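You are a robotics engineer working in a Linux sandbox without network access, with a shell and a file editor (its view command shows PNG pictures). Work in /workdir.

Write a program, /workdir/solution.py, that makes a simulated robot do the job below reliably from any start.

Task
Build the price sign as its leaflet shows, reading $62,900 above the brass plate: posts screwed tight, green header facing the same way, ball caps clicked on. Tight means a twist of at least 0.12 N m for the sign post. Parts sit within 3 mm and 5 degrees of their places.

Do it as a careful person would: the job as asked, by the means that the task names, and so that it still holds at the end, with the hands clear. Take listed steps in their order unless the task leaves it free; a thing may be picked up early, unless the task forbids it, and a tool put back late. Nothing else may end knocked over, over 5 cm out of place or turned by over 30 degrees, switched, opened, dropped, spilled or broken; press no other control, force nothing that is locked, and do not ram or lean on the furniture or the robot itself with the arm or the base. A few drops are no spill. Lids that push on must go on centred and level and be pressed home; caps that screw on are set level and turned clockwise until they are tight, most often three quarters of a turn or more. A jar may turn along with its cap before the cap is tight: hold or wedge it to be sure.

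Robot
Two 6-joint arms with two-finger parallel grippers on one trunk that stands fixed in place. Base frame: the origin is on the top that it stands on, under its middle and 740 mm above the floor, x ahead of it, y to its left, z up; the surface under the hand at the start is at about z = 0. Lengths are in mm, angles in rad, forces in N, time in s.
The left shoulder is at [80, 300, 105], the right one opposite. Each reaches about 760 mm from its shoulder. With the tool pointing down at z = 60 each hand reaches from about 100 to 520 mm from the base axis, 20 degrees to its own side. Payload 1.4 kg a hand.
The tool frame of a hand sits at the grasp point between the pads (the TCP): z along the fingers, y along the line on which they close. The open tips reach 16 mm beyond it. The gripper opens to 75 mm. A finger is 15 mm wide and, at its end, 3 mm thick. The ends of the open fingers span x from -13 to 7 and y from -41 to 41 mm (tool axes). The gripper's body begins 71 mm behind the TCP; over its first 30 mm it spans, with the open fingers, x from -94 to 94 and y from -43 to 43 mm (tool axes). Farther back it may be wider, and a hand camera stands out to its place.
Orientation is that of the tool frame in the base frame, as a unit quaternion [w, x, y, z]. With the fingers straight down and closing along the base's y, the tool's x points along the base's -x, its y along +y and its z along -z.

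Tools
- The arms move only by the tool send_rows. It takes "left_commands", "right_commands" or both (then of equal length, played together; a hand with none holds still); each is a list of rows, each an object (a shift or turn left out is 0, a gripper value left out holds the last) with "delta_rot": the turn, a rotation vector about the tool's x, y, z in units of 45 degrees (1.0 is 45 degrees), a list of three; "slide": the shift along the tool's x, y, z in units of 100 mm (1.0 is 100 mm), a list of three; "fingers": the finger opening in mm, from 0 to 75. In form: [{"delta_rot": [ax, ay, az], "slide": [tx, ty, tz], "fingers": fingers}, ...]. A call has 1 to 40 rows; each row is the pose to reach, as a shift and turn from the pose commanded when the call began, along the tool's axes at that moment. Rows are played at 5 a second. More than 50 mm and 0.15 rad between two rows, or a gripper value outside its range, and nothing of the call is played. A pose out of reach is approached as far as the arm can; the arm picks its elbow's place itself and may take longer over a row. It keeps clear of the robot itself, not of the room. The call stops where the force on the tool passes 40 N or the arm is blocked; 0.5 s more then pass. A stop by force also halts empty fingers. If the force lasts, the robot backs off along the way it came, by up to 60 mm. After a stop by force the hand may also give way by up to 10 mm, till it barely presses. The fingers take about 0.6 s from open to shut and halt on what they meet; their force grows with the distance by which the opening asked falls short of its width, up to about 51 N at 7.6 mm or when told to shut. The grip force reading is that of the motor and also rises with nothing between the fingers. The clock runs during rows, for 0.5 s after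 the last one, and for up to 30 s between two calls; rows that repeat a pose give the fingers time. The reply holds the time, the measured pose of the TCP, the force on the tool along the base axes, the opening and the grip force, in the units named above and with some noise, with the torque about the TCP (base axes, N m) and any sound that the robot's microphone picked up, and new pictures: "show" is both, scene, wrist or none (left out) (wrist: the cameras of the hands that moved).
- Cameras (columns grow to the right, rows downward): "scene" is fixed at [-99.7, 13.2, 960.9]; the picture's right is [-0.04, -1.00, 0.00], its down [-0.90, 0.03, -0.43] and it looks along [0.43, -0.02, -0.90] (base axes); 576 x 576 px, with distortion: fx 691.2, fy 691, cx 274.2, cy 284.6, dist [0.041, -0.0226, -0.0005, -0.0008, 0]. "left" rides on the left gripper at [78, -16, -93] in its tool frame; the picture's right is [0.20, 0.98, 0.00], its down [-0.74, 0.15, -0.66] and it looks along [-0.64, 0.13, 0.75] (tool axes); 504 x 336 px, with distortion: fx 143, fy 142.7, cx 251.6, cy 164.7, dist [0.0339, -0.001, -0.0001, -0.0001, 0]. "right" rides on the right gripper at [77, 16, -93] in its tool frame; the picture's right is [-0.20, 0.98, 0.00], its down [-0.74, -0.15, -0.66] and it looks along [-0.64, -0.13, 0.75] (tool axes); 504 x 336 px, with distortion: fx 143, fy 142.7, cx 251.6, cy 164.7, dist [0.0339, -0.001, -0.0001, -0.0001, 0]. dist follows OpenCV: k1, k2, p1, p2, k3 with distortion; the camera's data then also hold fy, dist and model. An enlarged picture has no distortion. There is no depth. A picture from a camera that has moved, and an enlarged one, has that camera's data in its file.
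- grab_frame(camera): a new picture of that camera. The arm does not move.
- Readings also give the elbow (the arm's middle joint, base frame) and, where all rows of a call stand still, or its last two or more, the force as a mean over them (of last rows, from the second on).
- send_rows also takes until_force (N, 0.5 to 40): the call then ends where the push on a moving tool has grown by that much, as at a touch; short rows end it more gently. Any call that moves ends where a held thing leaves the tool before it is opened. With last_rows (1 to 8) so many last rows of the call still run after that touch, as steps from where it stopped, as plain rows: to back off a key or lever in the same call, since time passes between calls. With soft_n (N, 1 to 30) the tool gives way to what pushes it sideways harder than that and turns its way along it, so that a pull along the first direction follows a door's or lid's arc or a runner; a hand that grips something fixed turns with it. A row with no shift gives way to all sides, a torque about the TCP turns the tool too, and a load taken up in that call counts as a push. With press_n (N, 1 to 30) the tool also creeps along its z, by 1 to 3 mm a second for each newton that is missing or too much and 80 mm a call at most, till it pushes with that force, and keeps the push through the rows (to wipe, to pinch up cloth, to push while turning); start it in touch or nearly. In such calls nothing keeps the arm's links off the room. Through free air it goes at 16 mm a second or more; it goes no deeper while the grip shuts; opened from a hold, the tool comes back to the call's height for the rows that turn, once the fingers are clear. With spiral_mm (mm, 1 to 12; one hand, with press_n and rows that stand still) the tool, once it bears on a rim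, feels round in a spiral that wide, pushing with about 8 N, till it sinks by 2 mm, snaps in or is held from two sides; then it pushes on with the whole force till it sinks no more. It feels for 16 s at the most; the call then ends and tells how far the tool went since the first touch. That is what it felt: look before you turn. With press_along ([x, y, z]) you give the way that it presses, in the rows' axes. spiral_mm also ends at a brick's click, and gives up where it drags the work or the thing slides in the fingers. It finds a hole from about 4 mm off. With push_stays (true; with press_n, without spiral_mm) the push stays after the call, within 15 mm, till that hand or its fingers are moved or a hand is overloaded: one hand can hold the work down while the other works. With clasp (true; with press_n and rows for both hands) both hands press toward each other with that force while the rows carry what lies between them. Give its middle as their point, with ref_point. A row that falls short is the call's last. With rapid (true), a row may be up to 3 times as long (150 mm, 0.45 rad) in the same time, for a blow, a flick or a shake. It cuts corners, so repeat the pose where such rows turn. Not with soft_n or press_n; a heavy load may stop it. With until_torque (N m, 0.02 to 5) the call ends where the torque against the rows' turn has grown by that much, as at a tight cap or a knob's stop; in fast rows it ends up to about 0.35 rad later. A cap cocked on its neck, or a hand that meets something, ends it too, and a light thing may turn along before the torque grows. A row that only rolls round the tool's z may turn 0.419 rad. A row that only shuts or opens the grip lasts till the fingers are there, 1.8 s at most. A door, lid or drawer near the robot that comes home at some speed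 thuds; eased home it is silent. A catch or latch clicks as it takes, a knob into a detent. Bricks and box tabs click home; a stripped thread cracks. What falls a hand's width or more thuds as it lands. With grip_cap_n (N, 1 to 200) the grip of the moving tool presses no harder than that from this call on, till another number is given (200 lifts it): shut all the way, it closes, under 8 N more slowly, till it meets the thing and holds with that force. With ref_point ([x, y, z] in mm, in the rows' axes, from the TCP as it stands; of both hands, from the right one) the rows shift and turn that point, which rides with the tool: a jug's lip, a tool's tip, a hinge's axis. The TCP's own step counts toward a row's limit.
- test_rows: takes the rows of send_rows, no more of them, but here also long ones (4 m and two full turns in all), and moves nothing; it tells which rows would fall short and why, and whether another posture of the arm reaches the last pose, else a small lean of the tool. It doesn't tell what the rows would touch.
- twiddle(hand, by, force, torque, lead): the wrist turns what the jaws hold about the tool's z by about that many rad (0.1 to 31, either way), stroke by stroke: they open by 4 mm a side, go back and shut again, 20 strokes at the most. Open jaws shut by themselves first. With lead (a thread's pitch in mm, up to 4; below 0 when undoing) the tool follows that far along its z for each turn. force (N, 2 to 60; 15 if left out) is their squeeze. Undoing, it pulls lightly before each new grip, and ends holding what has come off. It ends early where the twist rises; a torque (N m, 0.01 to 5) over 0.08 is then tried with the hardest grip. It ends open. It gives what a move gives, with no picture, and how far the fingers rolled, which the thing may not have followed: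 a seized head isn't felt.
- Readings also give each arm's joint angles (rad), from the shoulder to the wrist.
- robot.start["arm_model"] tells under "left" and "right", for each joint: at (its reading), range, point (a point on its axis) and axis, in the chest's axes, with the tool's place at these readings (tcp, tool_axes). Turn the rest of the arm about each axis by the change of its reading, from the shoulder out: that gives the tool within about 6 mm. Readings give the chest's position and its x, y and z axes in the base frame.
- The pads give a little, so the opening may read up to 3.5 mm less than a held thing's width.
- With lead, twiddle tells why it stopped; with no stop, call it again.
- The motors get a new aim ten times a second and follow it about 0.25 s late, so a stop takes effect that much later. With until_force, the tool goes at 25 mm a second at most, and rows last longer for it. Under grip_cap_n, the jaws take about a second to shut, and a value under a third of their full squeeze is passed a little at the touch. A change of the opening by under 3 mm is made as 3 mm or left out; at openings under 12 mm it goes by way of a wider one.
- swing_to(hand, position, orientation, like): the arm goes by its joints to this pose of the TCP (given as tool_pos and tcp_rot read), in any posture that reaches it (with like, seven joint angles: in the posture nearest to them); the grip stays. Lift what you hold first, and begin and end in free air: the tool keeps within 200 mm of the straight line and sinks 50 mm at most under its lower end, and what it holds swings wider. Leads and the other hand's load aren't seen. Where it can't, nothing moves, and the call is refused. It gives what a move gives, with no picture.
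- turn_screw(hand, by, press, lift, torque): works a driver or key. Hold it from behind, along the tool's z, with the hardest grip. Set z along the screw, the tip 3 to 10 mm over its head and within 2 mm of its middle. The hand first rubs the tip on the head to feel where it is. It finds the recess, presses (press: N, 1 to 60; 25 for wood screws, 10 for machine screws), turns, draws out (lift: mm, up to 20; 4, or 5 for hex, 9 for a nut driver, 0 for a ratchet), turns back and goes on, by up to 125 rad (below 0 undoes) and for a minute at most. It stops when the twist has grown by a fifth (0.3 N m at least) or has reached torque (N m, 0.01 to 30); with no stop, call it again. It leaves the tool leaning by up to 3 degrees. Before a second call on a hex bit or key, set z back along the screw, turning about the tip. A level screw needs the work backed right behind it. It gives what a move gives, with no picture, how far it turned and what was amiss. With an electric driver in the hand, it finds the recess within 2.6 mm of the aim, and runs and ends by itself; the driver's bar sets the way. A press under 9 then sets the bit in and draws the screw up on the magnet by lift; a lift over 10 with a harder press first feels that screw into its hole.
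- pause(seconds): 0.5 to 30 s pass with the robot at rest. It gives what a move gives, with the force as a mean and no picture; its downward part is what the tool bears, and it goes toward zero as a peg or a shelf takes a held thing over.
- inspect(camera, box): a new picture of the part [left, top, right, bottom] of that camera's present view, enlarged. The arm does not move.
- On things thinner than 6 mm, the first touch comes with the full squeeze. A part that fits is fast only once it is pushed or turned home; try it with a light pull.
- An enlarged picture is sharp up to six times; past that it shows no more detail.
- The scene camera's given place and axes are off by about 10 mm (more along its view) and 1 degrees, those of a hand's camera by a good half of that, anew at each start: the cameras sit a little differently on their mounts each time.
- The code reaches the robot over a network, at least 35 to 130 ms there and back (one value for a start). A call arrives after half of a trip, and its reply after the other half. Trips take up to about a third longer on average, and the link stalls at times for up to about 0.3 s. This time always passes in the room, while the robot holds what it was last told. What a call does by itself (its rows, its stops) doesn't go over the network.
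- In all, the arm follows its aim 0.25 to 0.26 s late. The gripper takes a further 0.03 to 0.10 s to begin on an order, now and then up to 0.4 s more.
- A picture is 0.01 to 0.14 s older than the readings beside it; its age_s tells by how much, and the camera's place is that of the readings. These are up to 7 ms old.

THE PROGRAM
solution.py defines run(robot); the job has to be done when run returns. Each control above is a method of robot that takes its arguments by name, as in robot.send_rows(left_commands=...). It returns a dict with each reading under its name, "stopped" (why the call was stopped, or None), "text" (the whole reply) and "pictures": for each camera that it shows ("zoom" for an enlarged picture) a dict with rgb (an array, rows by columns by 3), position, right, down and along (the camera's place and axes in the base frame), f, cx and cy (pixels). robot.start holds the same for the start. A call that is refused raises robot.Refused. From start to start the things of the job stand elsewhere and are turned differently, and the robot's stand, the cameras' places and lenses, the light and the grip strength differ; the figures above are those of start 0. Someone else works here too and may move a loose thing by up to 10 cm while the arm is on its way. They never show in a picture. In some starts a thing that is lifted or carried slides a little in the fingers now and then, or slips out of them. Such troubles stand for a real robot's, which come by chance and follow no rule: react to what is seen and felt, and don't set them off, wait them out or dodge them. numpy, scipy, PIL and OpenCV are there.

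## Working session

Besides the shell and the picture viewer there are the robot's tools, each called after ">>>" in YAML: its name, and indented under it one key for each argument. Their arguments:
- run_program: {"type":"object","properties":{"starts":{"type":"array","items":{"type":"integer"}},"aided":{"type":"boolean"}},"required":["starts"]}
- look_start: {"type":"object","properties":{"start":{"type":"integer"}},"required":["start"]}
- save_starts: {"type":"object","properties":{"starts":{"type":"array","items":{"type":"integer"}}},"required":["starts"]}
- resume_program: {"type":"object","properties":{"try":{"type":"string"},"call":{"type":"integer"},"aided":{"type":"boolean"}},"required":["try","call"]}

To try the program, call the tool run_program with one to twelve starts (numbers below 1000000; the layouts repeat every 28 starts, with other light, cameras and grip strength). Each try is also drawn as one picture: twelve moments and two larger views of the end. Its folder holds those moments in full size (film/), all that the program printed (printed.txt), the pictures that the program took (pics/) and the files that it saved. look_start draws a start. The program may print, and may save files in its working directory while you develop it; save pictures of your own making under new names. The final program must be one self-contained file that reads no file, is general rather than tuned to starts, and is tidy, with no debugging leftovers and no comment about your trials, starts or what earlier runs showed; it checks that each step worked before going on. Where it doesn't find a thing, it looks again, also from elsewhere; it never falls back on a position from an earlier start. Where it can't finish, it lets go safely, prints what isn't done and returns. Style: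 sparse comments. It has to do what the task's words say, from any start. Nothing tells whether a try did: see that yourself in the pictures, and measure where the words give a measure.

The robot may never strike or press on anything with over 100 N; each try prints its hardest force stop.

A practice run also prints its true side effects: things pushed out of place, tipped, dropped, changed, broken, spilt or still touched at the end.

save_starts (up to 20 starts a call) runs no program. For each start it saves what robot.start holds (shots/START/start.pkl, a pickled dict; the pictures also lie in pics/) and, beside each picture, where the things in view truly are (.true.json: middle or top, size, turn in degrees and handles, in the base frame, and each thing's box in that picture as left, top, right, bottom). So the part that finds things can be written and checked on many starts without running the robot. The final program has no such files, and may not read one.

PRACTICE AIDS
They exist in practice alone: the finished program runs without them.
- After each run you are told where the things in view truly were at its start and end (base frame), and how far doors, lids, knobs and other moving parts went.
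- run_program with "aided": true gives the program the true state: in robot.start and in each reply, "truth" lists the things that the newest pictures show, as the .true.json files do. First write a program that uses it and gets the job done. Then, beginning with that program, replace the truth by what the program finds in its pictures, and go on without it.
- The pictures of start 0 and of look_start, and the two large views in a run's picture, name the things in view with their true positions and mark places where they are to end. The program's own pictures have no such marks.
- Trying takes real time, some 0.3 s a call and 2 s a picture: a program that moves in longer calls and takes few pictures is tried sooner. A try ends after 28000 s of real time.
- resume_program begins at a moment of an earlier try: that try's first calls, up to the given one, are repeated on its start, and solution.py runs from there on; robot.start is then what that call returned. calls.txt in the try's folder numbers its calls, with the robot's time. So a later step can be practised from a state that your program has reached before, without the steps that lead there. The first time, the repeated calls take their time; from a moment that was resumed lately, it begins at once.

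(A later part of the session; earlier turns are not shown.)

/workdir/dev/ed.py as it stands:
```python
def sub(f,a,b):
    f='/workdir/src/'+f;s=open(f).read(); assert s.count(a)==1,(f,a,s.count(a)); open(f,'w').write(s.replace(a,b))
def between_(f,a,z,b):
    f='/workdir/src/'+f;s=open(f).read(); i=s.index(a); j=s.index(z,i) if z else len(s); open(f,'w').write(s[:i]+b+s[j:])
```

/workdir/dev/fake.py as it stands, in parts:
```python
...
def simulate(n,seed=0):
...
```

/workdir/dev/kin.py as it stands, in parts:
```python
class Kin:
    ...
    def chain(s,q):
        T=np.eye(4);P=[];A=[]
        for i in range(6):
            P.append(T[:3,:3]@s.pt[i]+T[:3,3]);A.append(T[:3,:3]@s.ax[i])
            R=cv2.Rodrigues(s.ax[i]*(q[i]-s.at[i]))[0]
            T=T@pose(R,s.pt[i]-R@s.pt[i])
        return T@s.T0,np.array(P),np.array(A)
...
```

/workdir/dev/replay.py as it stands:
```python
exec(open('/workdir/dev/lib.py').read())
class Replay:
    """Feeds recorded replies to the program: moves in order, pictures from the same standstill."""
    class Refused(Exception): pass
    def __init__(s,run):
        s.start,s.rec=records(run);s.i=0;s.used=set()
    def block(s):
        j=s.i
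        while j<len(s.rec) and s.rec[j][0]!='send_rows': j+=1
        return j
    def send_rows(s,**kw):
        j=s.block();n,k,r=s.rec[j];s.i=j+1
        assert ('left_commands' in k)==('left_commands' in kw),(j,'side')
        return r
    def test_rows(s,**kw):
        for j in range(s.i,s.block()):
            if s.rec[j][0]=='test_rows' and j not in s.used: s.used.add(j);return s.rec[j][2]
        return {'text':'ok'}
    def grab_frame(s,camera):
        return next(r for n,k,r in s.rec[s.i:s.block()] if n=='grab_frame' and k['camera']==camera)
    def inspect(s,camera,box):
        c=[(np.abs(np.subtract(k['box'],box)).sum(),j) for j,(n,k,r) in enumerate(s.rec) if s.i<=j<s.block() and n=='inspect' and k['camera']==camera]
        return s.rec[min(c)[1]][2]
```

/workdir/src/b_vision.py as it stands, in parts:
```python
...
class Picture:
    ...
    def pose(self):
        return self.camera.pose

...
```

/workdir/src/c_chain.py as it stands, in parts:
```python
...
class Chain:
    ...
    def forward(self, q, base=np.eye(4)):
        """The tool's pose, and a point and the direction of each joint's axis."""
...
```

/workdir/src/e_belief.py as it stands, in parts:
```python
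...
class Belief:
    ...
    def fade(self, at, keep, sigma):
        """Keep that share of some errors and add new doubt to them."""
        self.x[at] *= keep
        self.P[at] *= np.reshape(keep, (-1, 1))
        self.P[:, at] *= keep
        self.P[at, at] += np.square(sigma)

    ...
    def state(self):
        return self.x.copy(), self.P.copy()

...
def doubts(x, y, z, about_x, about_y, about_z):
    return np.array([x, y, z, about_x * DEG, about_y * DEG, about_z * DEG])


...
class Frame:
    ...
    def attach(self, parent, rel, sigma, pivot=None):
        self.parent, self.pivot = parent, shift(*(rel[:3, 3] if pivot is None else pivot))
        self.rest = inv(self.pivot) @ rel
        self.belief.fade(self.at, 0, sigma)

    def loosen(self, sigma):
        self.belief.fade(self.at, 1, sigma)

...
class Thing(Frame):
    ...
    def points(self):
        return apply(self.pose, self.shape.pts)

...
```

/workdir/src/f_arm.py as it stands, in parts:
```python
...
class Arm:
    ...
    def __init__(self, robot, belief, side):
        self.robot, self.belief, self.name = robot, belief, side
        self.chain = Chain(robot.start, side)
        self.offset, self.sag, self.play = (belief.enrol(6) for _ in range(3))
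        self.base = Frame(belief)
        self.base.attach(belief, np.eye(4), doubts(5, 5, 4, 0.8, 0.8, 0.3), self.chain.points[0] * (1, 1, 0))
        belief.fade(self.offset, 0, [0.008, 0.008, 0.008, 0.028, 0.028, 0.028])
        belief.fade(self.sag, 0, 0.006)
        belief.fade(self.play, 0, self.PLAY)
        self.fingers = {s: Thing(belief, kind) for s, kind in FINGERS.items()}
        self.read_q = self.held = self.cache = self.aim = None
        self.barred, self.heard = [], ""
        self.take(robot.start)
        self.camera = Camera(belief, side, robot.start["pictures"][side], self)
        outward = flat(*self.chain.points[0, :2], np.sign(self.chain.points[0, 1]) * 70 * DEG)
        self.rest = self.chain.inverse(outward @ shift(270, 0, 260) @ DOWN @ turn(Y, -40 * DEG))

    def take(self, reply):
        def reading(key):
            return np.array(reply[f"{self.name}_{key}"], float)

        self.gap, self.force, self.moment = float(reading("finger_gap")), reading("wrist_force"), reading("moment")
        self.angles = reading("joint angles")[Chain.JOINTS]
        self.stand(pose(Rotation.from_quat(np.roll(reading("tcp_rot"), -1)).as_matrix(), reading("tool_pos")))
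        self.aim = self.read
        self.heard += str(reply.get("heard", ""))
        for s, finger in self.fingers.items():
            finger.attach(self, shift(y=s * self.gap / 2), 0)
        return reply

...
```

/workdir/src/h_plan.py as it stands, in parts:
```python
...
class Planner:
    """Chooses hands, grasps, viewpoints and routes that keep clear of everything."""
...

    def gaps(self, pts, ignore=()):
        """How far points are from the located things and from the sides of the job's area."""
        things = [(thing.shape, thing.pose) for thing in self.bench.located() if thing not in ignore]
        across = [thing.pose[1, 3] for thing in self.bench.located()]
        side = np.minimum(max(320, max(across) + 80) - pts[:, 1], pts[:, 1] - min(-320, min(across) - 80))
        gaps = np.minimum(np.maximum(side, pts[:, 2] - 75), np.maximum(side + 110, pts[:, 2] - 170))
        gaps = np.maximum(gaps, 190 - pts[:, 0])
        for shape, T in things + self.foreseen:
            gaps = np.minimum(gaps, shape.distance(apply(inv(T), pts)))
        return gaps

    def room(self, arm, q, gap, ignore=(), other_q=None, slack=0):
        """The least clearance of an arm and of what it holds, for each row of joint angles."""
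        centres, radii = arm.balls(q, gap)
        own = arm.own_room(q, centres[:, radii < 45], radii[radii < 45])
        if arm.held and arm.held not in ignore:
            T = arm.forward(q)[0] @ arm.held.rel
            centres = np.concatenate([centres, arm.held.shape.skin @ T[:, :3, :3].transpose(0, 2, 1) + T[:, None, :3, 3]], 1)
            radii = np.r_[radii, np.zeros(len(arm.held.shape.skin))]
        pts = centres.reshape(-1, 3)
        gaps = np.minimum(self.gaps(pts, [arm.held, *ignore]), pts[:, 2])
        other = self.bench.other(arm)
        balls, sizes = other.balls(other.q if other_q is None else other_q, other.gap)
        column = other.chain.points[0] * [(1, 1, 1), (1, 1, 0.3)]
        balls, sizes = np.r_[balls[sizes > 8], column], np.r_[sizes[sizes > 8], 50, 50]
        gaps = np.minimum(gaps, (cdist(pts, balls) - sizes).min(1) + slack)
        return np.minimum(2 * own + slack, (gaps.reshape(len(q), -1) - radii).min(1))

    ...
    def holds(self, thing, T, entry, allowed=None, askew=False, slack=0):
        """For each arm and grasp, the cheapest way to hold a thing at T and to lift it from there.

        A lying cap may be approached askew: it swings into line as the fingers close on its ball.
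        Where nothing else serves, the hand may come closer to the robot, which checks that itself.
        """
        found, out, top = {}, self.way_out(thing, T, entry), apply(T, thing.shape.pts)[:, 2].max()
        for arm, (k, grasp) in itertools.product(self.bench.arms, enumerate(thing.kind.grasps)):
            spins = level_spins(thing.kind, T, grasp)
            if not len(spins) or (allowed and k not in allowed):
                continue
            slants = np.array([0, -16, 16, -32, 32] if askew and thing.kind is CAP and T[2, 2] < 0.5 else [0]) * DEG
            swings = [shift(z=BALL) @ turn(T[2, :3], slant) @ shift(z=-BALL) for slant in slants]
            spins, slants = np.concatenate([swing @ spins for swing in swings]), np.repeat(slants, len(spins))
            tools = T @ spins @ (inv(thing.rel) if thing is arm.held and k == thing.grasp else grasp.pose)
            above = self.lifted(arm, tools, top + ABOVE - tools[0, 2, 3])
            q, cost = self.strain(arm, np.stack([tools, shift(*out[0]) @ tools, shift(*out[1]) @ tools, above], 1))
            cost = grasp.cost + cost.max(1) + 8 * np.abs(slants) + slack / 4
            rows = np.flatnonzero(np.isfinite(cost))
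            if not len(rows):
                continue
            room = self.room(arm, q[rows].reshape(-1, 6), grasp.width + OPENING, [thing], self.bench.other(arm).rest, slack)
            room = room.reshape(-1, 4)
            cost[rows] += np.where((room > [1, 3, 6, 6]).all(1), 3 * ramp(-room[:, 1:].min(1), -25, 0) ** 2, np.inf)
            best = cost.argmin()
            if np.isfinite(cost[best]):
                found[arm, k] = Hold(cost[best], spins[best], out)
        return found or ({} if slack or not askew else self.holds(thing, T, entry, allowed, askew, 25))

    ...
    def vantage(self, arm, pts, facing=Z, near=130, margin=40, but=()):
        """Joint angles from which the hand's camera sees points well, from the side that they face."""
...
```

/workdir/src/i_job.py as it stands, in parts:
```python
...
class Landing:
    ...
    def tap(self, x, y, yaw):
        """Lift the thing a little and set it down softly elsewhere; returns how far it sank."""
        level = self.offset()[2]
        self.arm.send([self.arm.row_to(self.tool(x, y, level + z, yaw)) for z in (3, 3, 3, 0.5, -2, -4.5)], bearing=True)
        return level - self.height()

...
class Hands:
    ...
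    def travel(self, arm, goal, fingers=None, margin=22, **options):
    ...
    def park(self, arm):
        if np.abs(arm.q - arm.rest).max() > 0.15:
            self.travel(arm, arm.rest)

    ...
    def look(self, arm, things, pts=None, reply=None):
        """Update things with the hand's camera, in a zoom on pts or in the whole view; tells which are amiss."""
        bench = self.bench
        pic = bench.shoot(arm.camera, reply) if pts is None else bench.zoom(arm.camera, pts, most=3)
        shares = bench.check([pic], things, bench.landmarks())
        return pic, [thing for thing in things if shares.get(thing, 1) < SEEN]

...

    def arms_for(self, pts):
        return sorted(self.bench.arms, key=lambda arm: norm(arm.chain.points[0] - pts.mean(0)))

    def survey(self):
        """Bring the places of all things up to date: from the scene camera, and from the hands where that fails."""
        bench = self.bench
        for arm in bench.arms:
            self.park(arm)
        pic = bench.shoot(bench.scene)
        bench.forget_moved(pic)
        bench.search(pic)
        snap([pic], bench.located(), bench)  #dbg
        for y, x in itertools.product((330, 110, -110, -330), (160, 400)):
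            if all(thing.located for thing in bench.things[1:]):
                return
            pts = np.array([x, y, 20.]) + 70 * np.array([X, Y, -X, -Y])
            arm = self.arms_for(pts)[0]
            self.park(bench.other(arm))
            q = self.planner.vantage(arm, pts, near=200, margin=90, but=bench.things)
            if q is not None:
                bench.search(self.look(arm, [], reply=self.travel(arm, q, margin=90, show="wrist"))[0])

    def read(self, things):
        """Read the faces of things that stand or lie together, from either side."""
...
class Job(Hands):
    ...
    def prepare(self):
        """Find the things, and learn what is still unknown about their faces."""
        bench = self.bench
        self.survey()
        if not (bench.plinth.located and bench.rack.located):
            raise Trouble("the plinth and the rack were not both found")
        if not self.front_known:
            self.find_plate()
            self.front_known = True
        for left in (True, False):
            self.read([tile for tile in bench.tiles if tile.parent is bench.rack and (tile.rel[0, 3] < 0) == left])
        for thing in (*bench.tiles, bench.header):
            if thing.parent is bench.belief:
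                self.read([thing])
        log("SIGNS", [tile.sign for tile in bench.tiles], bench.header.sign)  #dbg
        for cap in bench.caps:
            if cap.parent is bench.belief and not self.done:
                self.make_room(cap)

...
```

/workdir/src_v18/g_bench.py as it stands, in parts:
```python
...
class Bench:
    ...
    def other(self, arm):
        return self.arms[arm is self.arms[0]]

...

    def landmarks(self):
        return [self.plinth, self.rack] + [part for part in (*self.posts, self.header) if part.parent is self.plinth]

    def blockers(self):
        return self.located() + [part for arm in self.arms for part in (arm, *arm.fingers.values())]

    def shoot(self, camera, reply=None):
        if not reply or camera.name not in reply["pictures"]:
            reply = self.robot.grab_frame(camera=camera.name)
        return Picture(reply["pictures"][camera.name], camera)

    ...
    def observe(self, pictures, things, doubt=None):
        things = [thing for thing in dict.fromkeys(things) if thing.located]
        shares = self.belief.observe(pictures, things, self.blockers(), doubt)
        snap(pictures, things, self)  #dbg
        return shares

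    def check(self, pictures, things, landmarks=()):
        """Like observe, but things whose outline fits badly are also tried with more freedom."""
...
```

```bash
cd /workdir; cat dev/lib.py dev/pv.py dev/fake.py dev/ed.py; ls dev runs | tr '\n' ' '; cat lg.sh; df -h . | tail -1
```

```text
import pickle,json,sys,glob,time
for f in sorted(glob.glob('/workdir/src/[a-y]_*.py')): exec(compile(open(f).read(),f,'exec'))
np.set_printoptions(precision=2,suppress=True,linewidth=170)
VERBOSE=False
def log(*a):
    if VERBOSE: print(*a)
def snap(*a,**k): pass
def draw(pic,things,scale=1,gamma=.7):
    im=(255*(np.clip(pic.rgb,0,255)/255)**gamma).astype('u1')[...,::-1].copy()
    im=cv2.resize(im,None,fx=scale,fy=scale,interpolation=cv2.INTER_CUBIC)
    C=inv(pic.pose)
    for t in things:
        T=C@t.pose
        for m,p,_,o in t.shape.contours(inv(T)[:3,3],1.5):
            q=apply(T,p);q=q[q[:,2]>5]
            u=((pic.project(q)+.5)*scale-.5).round().astype(int)
            u=u[(u>=0).all(1)&(u[:,0]<im.shape[1])&(u[:,1]<im.shape[0])];im[u[:,1],u[:,0]]=(255,255,0)
    return im
def grid(ims,cols,path='/workdir/v/a.png'):
    h=max(i.shape[0] for i in ims);w=max(i.shape[1] for i in ims);rows=-(-len(ims)//cols)
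    W=np.zeros((h*rows,w*min(cols,len(ims)),3),'u1')
    for k,i in enumerate(ims): W[k//cols*h:k//cols*h+i.shape[0],k%cols*w:k%cols*w+i.shape[1]]=i
    cv2.imwrite(path,W)
def truth(s):
    out=[]
    for c in ('scene','left','right'):
        for t in json.load(open(f'/workdir/shots/{s}/pics/000_{c}.true.json'))['things']:
            if not any(t['name']==o['name'] and t['centre']==o['centre'] for o in out): out.append(t)
    return out
def records(run):
    f=open(glob.glob(f'/workdir/runs/{run.rstrip("/")}{"" if run.endswith("/") else "*"}/rec.pkl')[0],'rb');st=pickle.load(f);out=[]
    while True:
        try: out.append(pickle.load(f))
        except EOFError: return st,out
def readpose(r,side): return pose(Rotation.from_quat(np.roll(r[side+'_tcp_rot'],-1)).as_matrix(),r[side+'_tool_pos'])
# passive replay: pv.py RUN [maxcall] ; env SET="BIAS=..;ALL=.."
exec(open('/workdir/dev/replay.py').read())
import os
ALL=1;ZOOM=1;SHOW=1
exec(os.environ.get('SET',''))
def passive(run,last=10**9,hook=None):
    R=Replay(run);J=Job(R);b=J.bench;J.wake();J.survey();arms={a.name:a for a in b.arms}
    tr=[t for t in R.start['truth']];home={}
    for th in b.located():
        c=apply(th.pose,th.shape.centre);cand=[t for t in tr if th.name in t['name'] and norm(np.subtract(t['centre'],c)[:2])<50]
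        if cand and th is not b.leaflet: home[th]=min(cand,key=lambda t:norm(np.subtract(t['centre'],c)[:2]))
    out=[]
    for i in range(R.i,min(last,len(R.rec))):
        n,k,r=R.rec[i]
        if not isinstance(r,dict): continue
        if n=='send_rows':
            for a in b.arms:
                if a.name+'_commands' in k:
                    a.take(r)
                    if a.gap<28 and k[a.name+'_commands'][-1].get('fingers')==0:
                        th=min((t for t in home if t.located),key=lambda t:t.shape.distance(apply(inv(t.pose),a.pose[None,:3,3])))
                        if th is not b.plinth and th.shape.distance(apply(inv(th.pose),a.pose[None,:3,3]))<20: th.parent=None
        cam=k.get('camera') or ('left' if 'left_commands' in k else 'right')
        pics=r.get('pictures') or {};shot=pics.get('zoom') or pics.get(cam)
        if cam=='scene' or shot is None or ('zoom' in pics and not ZOOM): continue
        for t in r.get('truth') or []:
            h=home[b.plinth]
            if t['name']=='sign plinth' and (t['centre']!=h['centre'] or t['yaw']!=h['yaw']): home[b.plinth]=t;b.plinth.loosen(on_table(1.5,.7))
        a=arms[cam];pic=Picture(shot,a.camera);T0=inv(b.plinth.pose)@a.pose
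        H=adjoint(inv(a.pose))@(a.rates()-b.plinth.rates());S=(H@b.belief.P@H.T)
        things=[t for t in b.located() if t in home or t is b.rack] if ALL and 'zoom' not in pics else [b.plinth,b.rack]
        t0=time.time();sh=b.observe([pic],[t for t in things if ALL>1 or t.kind is not TILE]);d=untwist(inv(T0)@inv(b.plinth.pose)@a.pose)
        if hook: hook(b,pic,sh,'zoom' in pics)
        if 'zoom' not in pics:
            out.append((norm(d[:3]),np.sqrt(np.trace(S[:3,:3])),sh.get(b.plinth,np.nan),sh.get(b.rack,np.nan)))
            if SHOW: print(i,cam[0],d[:3].round(1),(d[3:]/DEG).round(1),'sd',np.sqrt(np.diag(S)[:3]).round(1),' '.join(f'{t.name[:2]}{v*100:.0f}' for t,v in sh.items()),round(time.time()-t0,1))
    return np.array(out)
if __name__=='__main__':
    for run in sys.argv[1].split(','):
        o=passive(run,int(sys.argv[2]) if len(sys.argv)>2 else 10**9)
        print(run,'n',len(o),'med corr',np.median(o[2:,0]).round(2),'max',o[2:,0].max().round(1),'med sd',np.median(o[2:,1]).round(2),'shares',np.nanmean(o[:,2:],0),flush=True)
exec(open('/workdir/dev/lib.py').read())
import traceback
class Fake:
    class Refused(Exception): pass
    def __init__(s,n):
        s.start=pickle.load(open(f'/workdir/shots/{n}/start.pkl','rb'));s.r={k:v for k,v in s.start.items() if k.startswith(('left_','right_'))}
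        s.T={a:readpose(s.start,a) for a in('left','right')};s.ch={a:Chain(s.start,a) for a in s.T};s.t=0;s.hard=0;s.width=0
    def test_rows(s,**k): return {'text':'ok'}
    def send_rows(s,**k):
        a='left' if 'left_commands' in k else 'right';rows=k[a+'_commands'];assert 1<=len(rows)<=40,len(rows)
        P=np.eye(4)
        for r in rows:
            D=pose(rot(np.array(r['delta_rot'])*np.pi/4),np.array(r['slide'])*100)
            v=rotvec(inv(P)@D);pure=norm(D[:3,3])<1e-9 and norm(v[:2])<1e-9
            assert norm(D[:3,3]-P[:3,3])<50 and norm(v)<(0.419 if pure else 0.15),(D,P,v);P=D
            q=s.ch[a].inverse(s.T[a]@D);assert s.ch[a].margin(q)>-0.01,('limit',q)
        s.T[a]=s.T[a]@D;s.t+=len(rows)/5+.6;st=None
        if 'fingers' in r: s.r[a+'_finger_gap']=max(r['fingers'],s.width)if r['fingers']==0 else r['fingers']
        if k.get('until_torque',0)>.15:
            s.hard+=1
            if s.hard%6 in(5,0): st='torque'
        s.r[a+'_tool_pos']=s.T[a][:3,3];s.r[a+'_tcp_rot']=np.roll(Rotation.from_matrix(s.T[a][:3,:3]).as_quat(),1);s.r[a+'_joint angles']=np.insert(q,2,0)
        return dict(s.r,stopped=st,text='',pictures={},clock=s.t,heard='snap' if k.get('until_force',0)>30 or k.get('until_force')==26 and s.t%2<1 else '')
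def place(b,n):
    tr=truth(n);g=lambda nm:[t for t in tr if t['name']==nm]
    F=lambda t:flat(*t['centre'][:2],t['yaw']*DEG)
    b.plinth.attach(b.belief,F(g('sign plinth')[0]),0);b.header.attach(b.belief,F(g('sign header')[0]),0)
    d=g('dollar tile')[0];b.rack.attach(b.belief,F(d)@shift(26),0)
    for t,o in zip(b.posts,g('sign post')): t.attach(b.belief,F(o),0)
    for t,o in zip(b.caps,g('ball cap')):
        T=turn(Z,CAPYAW(o))@CAP.rests[0][0];T=shift(*(np.r_[o['centre'][:2],0]-apply(T,CAP.shape.centre)*[1,1,0]))@T;t.attach(b.belief,T,0)
    h=g('sign header')[0];yaw=h['yaw']*DEG;yaw=yaw if np.sin(yaw)<0 else yaw+np.pi
    b.leaflet.attach(b.belief,flat(*h['centre'][:2],yaw)@shift(100,85),0)
    for t,c in zip(b.tiles,'095$2036'): t.sign=None;t.true=c
    assert all(t.located for t in b.things),[t.name for t in b.things if not t.located]
def simulate(n,seed=0):
    global CAPYAW
    rng=np.random.default_rng(n+100*seed);CAPYAW=lambda o:rng.uniform(0,6.3) if seed else (o['yaw']+180)*DEG
    R=Fake(n);J=Job(R);b=J.bench;place(b,n);ev=[]
    b.shoot=lambda c,r=None:c.lens;b.zoom=lambda c,*a,**k:c.lens;b.observe=lambda *a,**k:{};b.search=b.forget_moved=lambda p:None
    b.read=lambda p,t:setattr(t,'sign',getattr(t,'true',HEADING))
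    truey=b.plinth.pose[:3,1].copy()
    if b.plinth.pose[1,0]>0: b.plinth.redefine(turn(Z,np.pi))
    b.shows_plate=lambda p:b.plinth.pose[:3,1]@truey>0
    pick=J.surround
    def p2(t,arm,k,h): R.width=t.kind.grasps[k].width;ev.append(f'{t.name[0]}{arm.name[0].upper()}{k}') if t.parent is not b.plinth else 0;pick(t,arm,k,h)
    J.surround=p2
    t0=time.time()
    try: J.build()
    except Exception as e: print(n,'EXC',repr(e)[:200],traceback.format_exc().split('\n')[-5:-3] if not isinstance(e,Trouble) else '')
    print(n,' '.join(ev),'sim',round(R.t),'cpu',round(time.time()-t0),flush=True)
    return J
if __name__=='__main__':
    for n in eval(sys.argv[1]): simulate(n,int(sys.argv[2]) if len(sys.argv)>2 else 0)
def sub(f,a,b):
    f='/workdir/src/'+f;s=open(f).read(); assert s.count(a)==1,(f,a,s.count(a)); open(f,'w').write(s.replace(a,b))
def between_(f,a,z,b):
    f='/workdir/src/'+f;s=open(f).read(); i=s.index(a); j=s.index(z,i) if z else len(s); open(f,'w').write(s[:i]+b+s[j:])
dev: arm.pkl base.py c1.py dbg.py ed.py fake.py fing.pkl ins.py k1.py k2.py kin.py lib.py p1.py p2.py p3.py pv.py pv2.py pv3.py pvall.sh q1.py q2.py q3.py q4.py q5.py q6.py q7.py replay.py rp.py skip.py sn.py t1.py t10.py t11.py t12.py t13.py t14.py t15.py t16.py t17.py t18.py t19.py t2.py t20.py t21.py t22.py t23.py t24.py t25.py t26.py t27.py t28.py t29.py t3.py t30.py t31.py t32.py t4.py t5.py t6.py t7.py t8.py t9.py tr.py  runs: 003_start0 004_start0 005_start0 006_start1 006_start4 006_start7 007_start7 008_start7 009_start7 010_start7 011_start7 012_start7 013_start7 014_start1 014_start10 014_start7 015_start1 015_start10 015_start7 016_start1 016_start10 016_start12 016_start16 016_start20 016_start24 016_start3 016_start5 017_start10 018_start29 018_start31 018_start33 018_start34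 018_start40 018_start44 018_start48 018_start52 019_start48 #!/bin/bash
# lg.sh run from-pattern nlines
f=$(ls -d /workdir/runs/$1*|head -1)/log.txt
sed -E "s/(right|left) joints allow[^]]*\]//g; s/; the commanded pose (now lies|is now)[^0-9]*//; s/stopped in row ([0-9]+) \((left|right) hand\): /STOP\1 /; s/the force on the tool changed by as much as was asked/force/; s/'press_along': \[[^]]*\]//" $f | grep -vE "^   #[0-9]+ send_rows *$|  route|  snap" | awk -v pat="$2" -v k=${4:-1} '$0~pat{c++} c>=k' | head -${3:-60} | cut -c1-220
/dev/vda        252G  4.3G   77G   6% /
```

```bash
cd /workdir; cat > /tmp/e1.py <<'EOF'
exec(open('/workdir/dev/ed.py').read())
between_('g_bench.py','    def landmarks(self):','    def blockers(self):','''    def landmarks(self, wide):
        """The things that tell a hand's camera where it is; a wide view also uses the loose ones."""
        built = [part for part in (*self.posts, self.header) if part.parent is self.plinth]
        loose = [part for part in (self.header, *self.posts, *self.caps) if wide and part.parent is self.belief]
        return [self.plinth, self.rack, *built, *loose]

''')
sub('i_job.py','bench.check([pic], things, bench.landmarks())','bench.check([pic], things, bench.landmarks(pts is None))')
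sub('i_job.py','for z in (3, 3, 3, 0.5, -2, -4.5)]','for z in (6, 6, 6, 6, 3, 0.5, -2, -4)]')
sub('i_job.py','''    def arms_for(self, pts):''','''    def calibrate(self, arm):
        """Learn how an arm truly stands beside its readings, from overhead views of the plinth and the rack."""
        bench, wanted = self.bench, 3
        self.park(bench.other(arm))
        arm.doubt(0.5)
        for thing, near in zip([bench.plinth, bench.rack] * 3, (280, 230, 170, 300, 220, 250)):
            q = self.planner.vantage(arm, thing.points(), near=near, margin=60, but=bench.things)
            if q is None:
                continue
            pic = bench.shoot(arm.camera, self.travel(arm, q, margin=50, show="wrist"))
            before = bench.belief.state()
            if bench.observe([pic], bench.landmarks(True)).get(thing, 0) < 0.6:
                bench.belief.x, bench.belief.P = before
            elif not (wanted := wanted - 1):
                return

    def arms_for(self, pts):''')
sub('i_job.py','''        if not self.front_known:''','''        for arm in bench.arms:
            self.calibrate(arm)
        if not self.front_known:''')
sub('f_arm.py','''        self.base.attach(belief, np.eye(4), doubts(5, 5, 4, 0.8, 0.8, 0.3), self.chain.points[0] * (1, 1, 0))
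        belief.fade(self.offset, 0, [0.008, 0.008, 0.008, 0.028, 0.028, 0.028])
        belief.fade(self.sag, 0, 0.006)
        belief.fade(self.play, 0, self.PLAY)
''','''        self.base.attach(belief, np.eye(4), 0, self.chain.points[0] * (1, 1, 0))
        self.doubt(1)
''')
sub('f_arm.py','''    def take(self, reply):''','''    def doubt(self, share):
        """Add that share of the first doubt about how the arm stands."""
        self.base.loosen(share * doubts(5, 5, 4, 0.8, 0.8, 0.3))
        for at, sigma in ((self.offset, np.repeat([0.008, 0.028], 3)), (self.sag, 0.006), (self.play, self.PLAY)):
            self.belief.fade(at, 1, share * sigma)

    def take(self, reply):''')
EOF
python3 /tmp/e1.py; cat dev/c1.py; cat dev/tr.py | head -30
```

```text
src=open('/workdir/dev/fake.py').read();exec(src[:src.index("if __name__")])
n=int(sys.argv[1]);CAPYAW=lambda o:(o['yaw']+int(sys.argv[3]))*DEG
R=Fake(n);J=Job(R);b=J.bench;place(b,n);P=J.planner
for a in b.arms: a.stand(a.chain.forward(a.rest)[0]) if setattr(a,'angles',a.rest) is None else 0
cap=b.caps[int(sys.argv[2])];T=cap.pose;print(T[:3,3],T[:3,2])
for arm,(k,g) in itertools.product(b.arms,enumerate(CAP.grasps)):
    spins=level_spins(CAP,T,g)
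    for sl in (0,-16,16,-32,32,-45,45):
        for sp in spins:
            tool=T@shift(z=BALL)@turn(T[2,:3],sl*DEG)@shift(z=-BALL)@sp@g.pose
            q,c=P.strain(arm,tool[None])
            if np.isfinite(c[0]):
                cen,rad=arm.balls(q,g.width+OPENING);own=arm.own_room(q,cen[:,rad<45],rad[rad<45])[0];th=(P.gaps(cen[0],[cap])-rad).min();tb=(cen[0,:,2]-rad).min()
                r=P.room(arm,q,g.width+OPENING,[cap],b.other(arm).rest)[0]
                o=b.other(arm);col=(norm((cen[0]-o.chain.points[0])[:,:2],axis=1)-rad).min()
                if r>-14: print(arm.name[0],k,sl,'z',tool[:3,2],'q',q[0],'own',round(own),'things',round(th),'table',round(tb),'col',round(col),'room',round(r))
exec(open('/workdir/dev/lib.py').read())
run=sys.argv[1];s,R=records(run);a,b=int(sys.argv[2]),int(sys.argv[3]);name=sys.argv[4]
pl=[t for t in s['truth'] if t['name']=='sign plinth'][0]
for i,(n,k,r) in enumerate(R[:b]):
    if not isinstance(r,dict) or not r.get('pictures'): continue
    tr=r.get('truth') or []
    for t in tr:
        if t['name']=='sign plinth': pl=t
    if i+1<a: continue
    P=flat(*pl['centre'][:2],pl['yaw']*DEG)
    out=[(apply(inv(P),t['centre']).round(1).tolist(),t['size'],round(t['yaw']-pl['yaw']),t['tilt'],t['foot_top_z']) for t in tr if name in t['name'] and abs(apply(inv(P),t['centre'])[1])<30]
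    if out: print(i+1,pl['centre'][:2],pl['yaw'],*out[-1:])
```

```bash
cd /workdir; cat > /tmp/e2.py <<'EOF'
exec(open('/workdir/dev/ed.py').read())
sub('h_plan.py','def gaps(self, pts, ignore=()):','def gaps(self, pts, ignore=(), slack=0):')
sub('h_plan.py',"pts[:, 1] - min(-320, min(across) - 80))","pts[:, 1] - min(-320, min(across) - 80))\n        side = side + 3 * slack")
sub('h_plan.py',"self.gaps(pts, [arm.held, *ignore])","self.gaps(pts, [arm.held, *ignore], slack)")
sub('h_plan.py',"np.array([0, -16, 16, -32, 32] if askew","np.array([0, -16, 16, -32, 32, -45, 45] if askew")
EOF
python3 /tmp/e2.py; for a in "1 0" "1 1" "20 0" "20 1"; do echo == $a; python3 dev/c1.py $a 180 | sort -t' ' -k1,1 | awk 'NR<=14 || /^\[/' | cut -c1-170; done
```

```text
== 1 0
[505.69 179.07  10.36] [0.02 1.   0.09]
l 10 -16 z [ 0.  0. -1.] q [0.12 0.81 1.11 1.22 1.57 1.39] own 210 things 15 table 3 col 548 room 3
l 10 -32 z [ 0. -0. -1.] q [0.13 0.87 1.   1.27 1.57 1.12] own 205 things 16 table 3 col 547 room 3
l 10 -45 z [ 0.  0. -1.] q [0.14 0.92 0.91 1.31 1.57 0.91] own 200 things 22 table 3 col 546 room 3
l 10 0 z [-0. -0. -1.] q [0.12 0.75 1.21 1.18 1.57 1.67] own 214 things 11 table 3 col 548 room 3
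l 10 16 z [ 0.  0. -1.] q [0.12 0.7  1.3  1.14 1.57 1.96] own 218 things 10 table 3 col 548 room 3
l 11 -16 z [ 0. -0. -1.] q [ 0.31  0.78  1.17  1.2   1.57 -1.56] own 213 things 9 table 3 col 524 room 3
l 11 -32 z [ 0. -0. -1.] q [ 0.31  0.72  1.26  1.16  1.57 -1.84] own 217 things 15 table 3 col 524 room 3
l 11 0 z [ 0. -0. -1.] q [ 0.31  0.83  1.07  1.24  1.57 -1.28] own 208 things 8 table 3 col 524 room 3
l 11 16 z [ 0.  0. -1.] q [ 0.29  0.89  0.96  1.29  1.57 -1.01] own 192 things 4 table 3 col 526 room 3
l 11 32 z [ 0.  0. -1.] q [ 0.28  0.95  0.85  1.34  1.57 -0.75] own 161 things 7 table 3 col 529 room 3
l 11 45 z [ 0.  0. -1.] q [ 0.26  1.    0.77  1.37  1.57 -0.54] own 140 things 0 table 3 col 532 room 0
l 12 -16 z [ 0.08  0.25 -0.97] q [0.22 0.77 1.16 1.19 1.83 1.49] own 212 things 14 table 3 col 538 room 3
l 12 -32 z [ 0.14  0.22 -0.97] q [0.22 0.74 1.2  1.1  1.82 1.2 ] own 222 things 17 table 3 col 538 room 3
== 1 1
[275.6  -63.34  10.36] [0.97 0.24 0.09]
l 10 -16 z [-0.  0. -1.] q [0.9  0.79 1.15 1.2  1.57 0.87] own 211 things -6 table 3 col 258 room -6
l 10 -32 z [ 0.  0. -1.] q [0.92 0.83 1.08 1.24 1.57 0.61] own 187 things -6 table 3 col 276 room -6
l 10 -45 z [-0.  0. -1.] q [0.94 0.85 1.03 1.25 1.57 0.4 ] own 168 things -6 table 3 col 293 room -6
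l 10 0 z [-0.  0. -1.] q [0.89 0.74 1.23 1.17 1.57 1.13] own 215 things -6 table 3 col 246 room -6
l 10 16 z [-0. -0. -1.] q [0.88 0.69 1.32 1.13 1.57 1.4 ] own 219 things -6 table 3 col 240 room -6
l 10 32 z [-0.  0. -1.] q [0.88 0.64 1.4  1.1  1.57 1.68] own 222 things -6 table 3 col 242 room -6
l 10 45 z [-0. -0. -1.] q [0.88 0.6  1.46 1.08 1.57 1.91] own 225 things -5 table 3 col 249 room -5
l 11 0 z [ 0. -0. -1.] q [ 1.08  0.62  1.44  1.09  1.57 -1.82] own 224 things 18 table 3 col 240 room 3
l 11 16 z [ 0. -0. -1.] q [ 1.08  0.66  1.36  1.12  1.57 -1.53] own 221 things 12 table 3 col 239 room 3
l 11 32 z [ 0. -0. -1.] q [ 1.08  0.72  1.27  1.15  1.57 -1.26] own 217 things 10 table 3 col 240 room 3
l 11 45 z [ 0. -0. -1.] q [ 1.07  0.76  1.2   1.18  1.57 -1.04] own 210 things 10 table 3 col 240 room 3
l 12 -16 z [ 0.26 -0.01 -0.97] q [0.99 0.61 1.43 0.95 1.78 0.93] own 236 things 14 table 3 col 246 room 3
l 12 -32 z [ 0.25 -0.08 -0.97] q [0.98 0.6  1.46 0.88 1.73 0.65] own 239 things 14 table 3 col 271 room 3
== 20 0
[455.   213.33  10.36] [ 0.67 -0.74  0.09]
l 10 -16 z [ 0. -0. -1.] q [ 0.32  0.77  1.17  1.19  1.57 -0.79] own 186 things 28 table 3 col 521 room 3
l 10 -32 z [ 0. -0. -1.] q [ 0.34  0.73  1.25  1.16  1.57 -1.06] own 212 things 23 table 3 col 518 room 3
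l 10 -45 z [-0. -0. -1.] q [ 0.35  0.69  1.32  1.14  1.57 -1.27] own 219 things 24 table 3 col 516 room 3
l 10 0 z [ 0. -0. -1.] q [ 0.3   0.81  1.11  1.22  1.57 -0.54] own 165 things 28 table 3 col 525 room 3
l 10 16 z [ 0. -0. -1.] q [ 0.28  0.83  1.07  1.24  1.57 -0.28] own 152 things 26 table 3 col 529 room 3
l 10 32 z [-0. -0. -1.] q [ 0.25  0.84  1.05  1.25  1.57 -0.03] own 151 things 26 table 3 col 533 room 3
l 10 45 z [ 0. -0. -1.] q [0.23 0.84 1.06 1.24 1.57 0.18] own 157 things 26 table 3 col 536 room 3
l 11 -32 z [-0. -0. -1.] q [0.15 0.58 1.49 1.07 1.57 1.9 ] own 225 things 24 table 3 col 545 room 3
l 11 -45 z [-0. -0. -1.] q [0.15 0.62 1.43 1.09 1.57 1.66] own 223 things 27 table 3 col 546 room 3
l 12 -16 z [ 0.11 -0.23 -0.97] q [ 0.25  0.58  1.47  0.92  1.37 -0.85] own 227 things 19 table 3 col 534 room 3
l 12 -32 z [ 0.04 -0.25 -0.97] q [ 0.24  0.6   1.44  0.99  1.33 -1.14] own 232 things 6 table 3 col 534 room 3
l 12 -45 z [-0.01 -0.26 -0.97] q [ 0.24  0.62  1.41  1.06  1.31 -1.37] own 225 things 1 table 3 col 534 room 1
l 12 0 z [ 0.17 -0.19 -0.97] q [ 0.25  0.57  1.5   0.86  1.43 -0.58] own 212 things 38 table 3 col 534 room 3
== 20 1
[ 148.87 -289.17   10.36] [-0.1  -0.99  0.09]
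l 16 0 z [-0.07 -0.7  -0.71] q [ 1.39  0.93  1.05  0.39  1.37 -0.21] own 275 things 11 table 3 col 42 room -13
l 16 16 z [ 0.12 -0.7  -0.71] q [1.44 0.91 1.1  0.35 1.6  0.03] own 278 things 18 table 3 col 37 room -14
r 15 -16 z [-0.19 -0.46 -0.87] q [ 0.66 -0.05  2.56  1.1   1.83 -0.47] own -6 things -11 table 2 col 455 room -12
r 21 -45 z [-0.16  0.2  -0.97] q [-0.49 -0.22  2.54  1.06  1.47  0.41] own 0 things -8 table 2 col 535 room -8
r 4 0 z [ 0.06  0.57 -0.82] q [-1.12  0.01  2.58  1.09  1.26  0.47] own -6 things -5 table 2 col 570 room -13
r 6 16 z [-0.07  0.42 -0.91] q [-0.87 -0.13  2.56  1.09  1.36  0.49] own -2 things 13 table 2 col 542 room -4
r 6 32 z [-0.19  0.38 -0.91] q [-0.7  -0.06  2.51  1.1   1.4   0.38] own 6 things -5 table 2 col 555 room -5
r 8 32 z [-0.1   0.2  -0.97] q [-0.62 -0.31  2.58  1.07  1.46  0.49] own -2 things -1 table 3 col 519 room -3
```

```bash
cd /workdir; (timeout 570 python3 dev/fake.py "range(0,14)" > /tmp/f1.txt 2>&1 & timeout 570 python3 dev/fake.py "range(14,28)" > /tmp/f2.txt 2>&1; wait); cat /tmp/f1.txt /tmp/f2.txt | cut -c1-170
```

```text
0 EXC AssertionError(('limit', array([-2.95, -0.46,  1.55,  3.24,  1.34,  2.95]))) ['  File "/workdir/dev/fake.py", line 16, in send_rows', "    q=s.ch[a].inverse(s.T[a]@
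0 tL1 tR5 tR6 tL1 tR6 tL3 pL0 pR0 sim 343 cpu 9
right cap no way was found to bring the cap to its place
right cap no way was found to bring the cap to its place
right cap no way was found to bring the cap to its place
right cap no way was found to bring the cap to its place
1 tR6 tR0 tR0 tR6 tR0 tR8 tR0 tL5 tR6 tR1 pR0 pL0 hL5 hR3 cL6 sim 721 cpu 35
2 EXC AssertionError(('limit', array([ 0.02, -1.29,  3.07,  0.  ,  0.43, -0.19]))) ['  File "/workdir/dev/fake.py", line 16, in send_rows', "    q=s.ch[a].inverse(s.T[a]@
2 tL1 tR6 tR6 tL0 tR5 tL1 pL0 pR0 hL3 cL5 cR10 sim 539 cpu 10
3 tR6 tR6 tR6 tL1 tR5 tL1 pL0 pR0 hR10 cL11 cR6 cR8 sim 580 cpu 16
4 tL1 tR6 tR6 tL1 tR6 tL3 pL0 pR0 hR10 cL11 cL5 cR5 sim 581 cpu 14
5 tL1 tR6 tR6 tL1 tR6 tL1 pL0 pR0 hL3 cR9 cR4 sim 549 cpu 12
right cap no way was found to bring the cap to its place
right cap no way was found to bring the cap to its place
right cap no way was found to bring the cap to its place
right cap no way was found to bring the cap to its place
6 tL1 tR5 tR6 tL3 tR6 tL1 tR6 pL0 pR0 hL3 hR10 cR13 cL10 sim 627 cpu 35
7 tL1 tR6 tR6 tL1 tR5 tL1 pL0 pR0 hR10 cL5 cR10 sim 536 cpu 12
8 tR6 tR0 tR5 tR8 tR0 tR5 tR0 tL5 pR0 pL0 hL1 hL10 cR6 cL5 sim 709 cpu 18
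9 cR10 tL0 tR0 tR0 tR6 tR0 tL5 tL5 tL1 tL5 pR0 pL0 hR2 hR3 cR8 cL11 cL5 sim 712 cpu 25
10 tL1 tR6 tR6 tL0 tR6 tL1 pL0 pR0 hL2 hL3 cL8 cR10 sim 576 cpu 13
right cap there is no clear way for the arm
right cap there is no clear way for the arm
right cap there is no clear way for the arm
right cap there is no clear way for the arm
11 tL1 tR0 tR0 tR6 tL5 tL5 tL5 tL1 tL5 pR0 pL0 hR2 hL10 cR8 cL9 cR4 cR4 cR4 cR4 sim 671 cpu 29
12 tR6 tR0 tR6 tR0 tL5 tL5 tR6 tR1 pR0 pL0 hL9 hL10 cR8 cL20 cL6 sim 680 cpu 18
13 tL0 tR6 tR6 tL0 tR5 tL1 pL0 pR0 hL0 hL3 cL5 cR9 sim 581 cpu 11
14 tL1 tR5 tR6 tL1 tR5 tL3 pL0 pR0 hL3 cL6 cR9 cL6 sim 599 cpu 16
15 tL0 tR5 tR6 tL1 tR5 tL3 pL0 pR0 hL8 hL3 cL8 cR7 cL4 sim 630 cpu 18
16 tR6 tR6 tR6 tL0 tL1 tR5 pL0 pR0 hR8 cL10 cL6 cR13 cR4 sim 586 cpu 16
17 EXC AssertionError(('limit', array([-0.69, -1.39,  3.07,  0.08,  0.47, -0.17]))) ['  File "/workdir/dev/fake.py", line 16, in send_rows', "    q=s.ch[a].inverse(s.T[a]
17 tL0 tR8 tL1 tL0 tR6 tL0 pL0 pR0 hL8 hL11 cL10 sim 520 cpu 13
18 tR6 tR5 tR5 tL1 tL1 tR5 pL0 pR0 hR0 hR10 cL8 cR14 cL4 sim 624 cpu 15
19 tL1 tR0 tR0 tR6 tR1 tL7 tL5 tL1 tL0 pR0 pL0 hL3 hR3 cR5 cL14 cL8 sim 689 cpu 20
20 EXC AssertionError(('limit', array([ 0.46, -1.55,  3.06,  0.23,  0.51, -0.16]))) ['  File "/workdir/dev/fake.py", line 16, in send_rows', "    q=s.ch[a].inverse(s.T[a]
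20 tR6 tR5 tR5 tL1 tR5 tL1 pL1 pL0 pR0 hR10 cL10 sim 525 cpu 12
21 tR6 tR6 tR5 tL1 tR5 tL1 pL0 pR0 hR9 hR10 cL8 cR10 cL6 sim 629 cpu 19
22 tR6 tR6 tR6 tL0 tR5 tL3 pL0 pR0 hR3 hR8 cL4 cR16 cR8 sim 593 cpu 23
23 tL0 tL6 tR2 tR0 tL1 tL5 tL5 tL5 tL1 tL5 pR0 pL0 hR2 hL10 cR8 cL10 sim 745 cpu 18
left cap there is no clear way for the arm
24 cL14 tR5 tR0 tR0 tR2 tR6 tR0 tR6 tR0 tR0 pR0 pL0 hL10 cL4 cL4 cL8 sim 710 cpu 24
25 tL1 tR0 tR0 tR6 tR0 tL0 tR1 tL7 tR5 tR1 pR0 pL0 hR3 cR9 cL4 sim 687 cpu 18
26 tR5 tR5 tR5 tL1 tR5 tL3 pL0 pR0 hR10 cL5 cR6 sim 508 cpu 11
27 tL1 tR6 tR6 tL0 tR6 tL1 pL0 pR0 hR10 cL9 cR7 sim 549 cpu 12
```

```bash
cd /workdir; cat > dev/f2.py <<'EOF'
src=open('/workdir/dev/fake.py').read();exec(src[:src.index("if __name__")].replace("traceback.format_exc().split('\\n')[-5:-3]","[l.split()[-1] for l in traceback.format_exc().split('\\n') if l.startswith('  File')]"))
_route=Planner.route
LAST=[]
def route(self,arm,goal,gap,margin=22):
    try: p=_route(self,arm,goal,gap,margin)
    except Trouble:
        print('NOROUTE',arm.name,arm.q,goal,arm.pose[:3,3],arm.forward(goal)[0][:3,3],arm.held and arm.held.name,self.room(arm,np.array([arm.q,goal]),gap));raise
    LAST[:]=[arm.name,np.array(p)];return p
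Planner.route=route
for n in eval(sys.argv[1]):
    J=simulate(n,int(sys.argv[2]) if len(sys.argv)>2 else 0);print(*LAST)
EOF
timeout 570 python3 dev/f2.py "[0,2,17,20]" 2>&1 | cut -c1-260 > /tmp/f1.txt & timeout 570 python3 dev/f2.py "[11,24]" 2>&1 | cut -c1-260 > /tmp/f2.txt; wait; cat /tmp/f1.txt /tmp/f2.txt
```

```text
0 EXC AssertionError(('limit', array([-2.95, -0.46,  1.55,  3.24,  1.34,  2.95]))) ['simulate', 'build', 'perform', 'bring', 'put', 'travel', 'follow', 'send', 'send_rows']
0 tL1 tR5 tR6 tL1 tR6 tL3 pL0 pR0 sim 343 cpu 8
right [[-0.06  0.37  1.56  1.21  1.57  1.11]
 [-0.06  0.36  1.38  1.4   1.57  1.11]
 [ 0.23 -1.03  1.51  1.33  1.83 -0.34]
 [ 0.7  -0.33  2.08  1.39  1.57 -1.06]
 [ 0.7  -0.33  2.12  1.35  1.57 -1.06]]
2 EXC AssertionError(('limit', array([ 0.02, -1.29,  3.07,  0.  ,  0.43, -0.19]))) ['simulate', 'build', 'perform', 'bring', 'put', 'push_on', 'descend', 'move', 'send', 'send_rows']
2 tL1 tR6 tR6 tL0 tR5 tL1 pL0 pR0 hL3 cL5 cR10 sim 539 cpu 10
right [[ 0.43 -0.05  2.23  0.95  1.57 -0.  ]
 [ 0.43 -0.3   1.72  1.44  1.57 -0.  ]
 [ 0.02 -1.16  2.67  0.27  0.43 -0.19]
 [ 0.02 -1.24  2.88  0.15  0.43 -0.19]]
17 EXC AssertionError(('limit', array([-0.69, -1.39,  3.07,  0.08,  0.47, -0.17]))) ['simulate', 'build', 'perform', 'bring', 'put', 'push_on', 'descend', 'move', 'send', 'send_rows']
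17 tL0 tR8 tL1 tL0 tR6 tL0 pL0 pR0 hL8 hL11 cL10 sim 520 cpu 12
left [[-0.05  0.8   1.06  1.28  1.57  0.21]
 [-0.69 -1.31  2.88  0.19  0.47 -0.17]]
20 EXC AssertionError(('limit', array([ 0.46, -1.55,  3.06,  0.23,  0.51, -0.16]))) ['simulate', 'build', 'perform', 'bring', 'put', 'push_on', 'descend', 'move', 'send', 'send_rows']
20 tR6 tR5 tR5 tL1 tR5 tL1 pL1 pL0 pR0 hR10 cL10 sim 525 cpu 12
left [[ 0.3   0.8   1.06  1.28  1.57 -0.54]
 [ 0.46 -1.41  2.88  0.28  0.51 -0.16]]
NOROUTE right [-1.22 -0.36  1.67  1.13  1.57  0.  ] [ 1.45  0.44  1.84  1.37  1.92 -0.56] [ 152.46 -553.62  260.  ] [165.75 -95.39  53.2 ] None [56.9 12.4]
right cap there is no clear way for the arm
NOROUTE right [-1.22 -0.36  1.67  1.13  1.57  0.  ] [ 1.45  0.44  1.84  1.37  1.92 -0.56] [ 152.46 -553.62  260.  ] [165.75 -95.39  53.2 ] None [56.9 12.4]
right cap there is no clear way for the arm
NOROUTE right [-1.22 -0.36  1.67  1.13  1.57  0.  ] [ 1.45  0.44  1.84  1.37  1.92 -0.56] [ 152.46 -553.62  260.  ] [165.75 -95.39  53.2 ] None [56.9 12.4]
right cap there is no clear way for the arm
NOROUTE right [-1.22 -0.36  1.67  1.13  1.57  0.  ] [ 1.45  0.44  1.84  1.37  1.92 -0.56] [ 152.46 -553.62  260.  ] [165.75 -95.39  53.2 ] None [56.9 12.4]
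right cap there is no clear way for the arm
11 tL1 tR0 tR0 tR6 tL5 tL5 tL5 tL1 tL5 pR0 pL0 hR2 hL10 cR8 cL9 cR4 cR4 cR4 cR4 sim 671 cpu 28
left [[ 1.3   0.52  1.44  0.97  1.63  0.25]
 [ 1.3   0.47  0.89  1.42  1.63  0.25]
 [-1.22 -0.25  1.36  1.33  1.57  0.  ]
 [-1.22 -0.36  1.67  1.13  1.57  0.  ]]
NOROUTE left [ 1.26  0.35  1.11  1.3   1.42 -0.35] [ 2.07 -0.3   2.61  1.03  2.15 -1.22] [170.89 -84.05 203.8 ] [117.38 142.35  53.2 ] None [18.39 11.24]
left cap there is no clear way for the arm
24 cL14 tR5 tR0 tR0 tR2 tR6 tR0 tR6 tR0 tR0 pR0 pL0 hL10 cL4 cL4 cL8 sim 710 cpu 24
left [[ 1.07 -0.13  1.75  1.28  1.49 -0.3 ]
 [ 1.07 -0.11  1.62  1.38  1.49 -0.3 ]
 [-1.22 -0.31  1.53  1.22  1.57  0.  ]
 [-1.22 -0.36  1.67  1.13  1.57  0.  ]]
```

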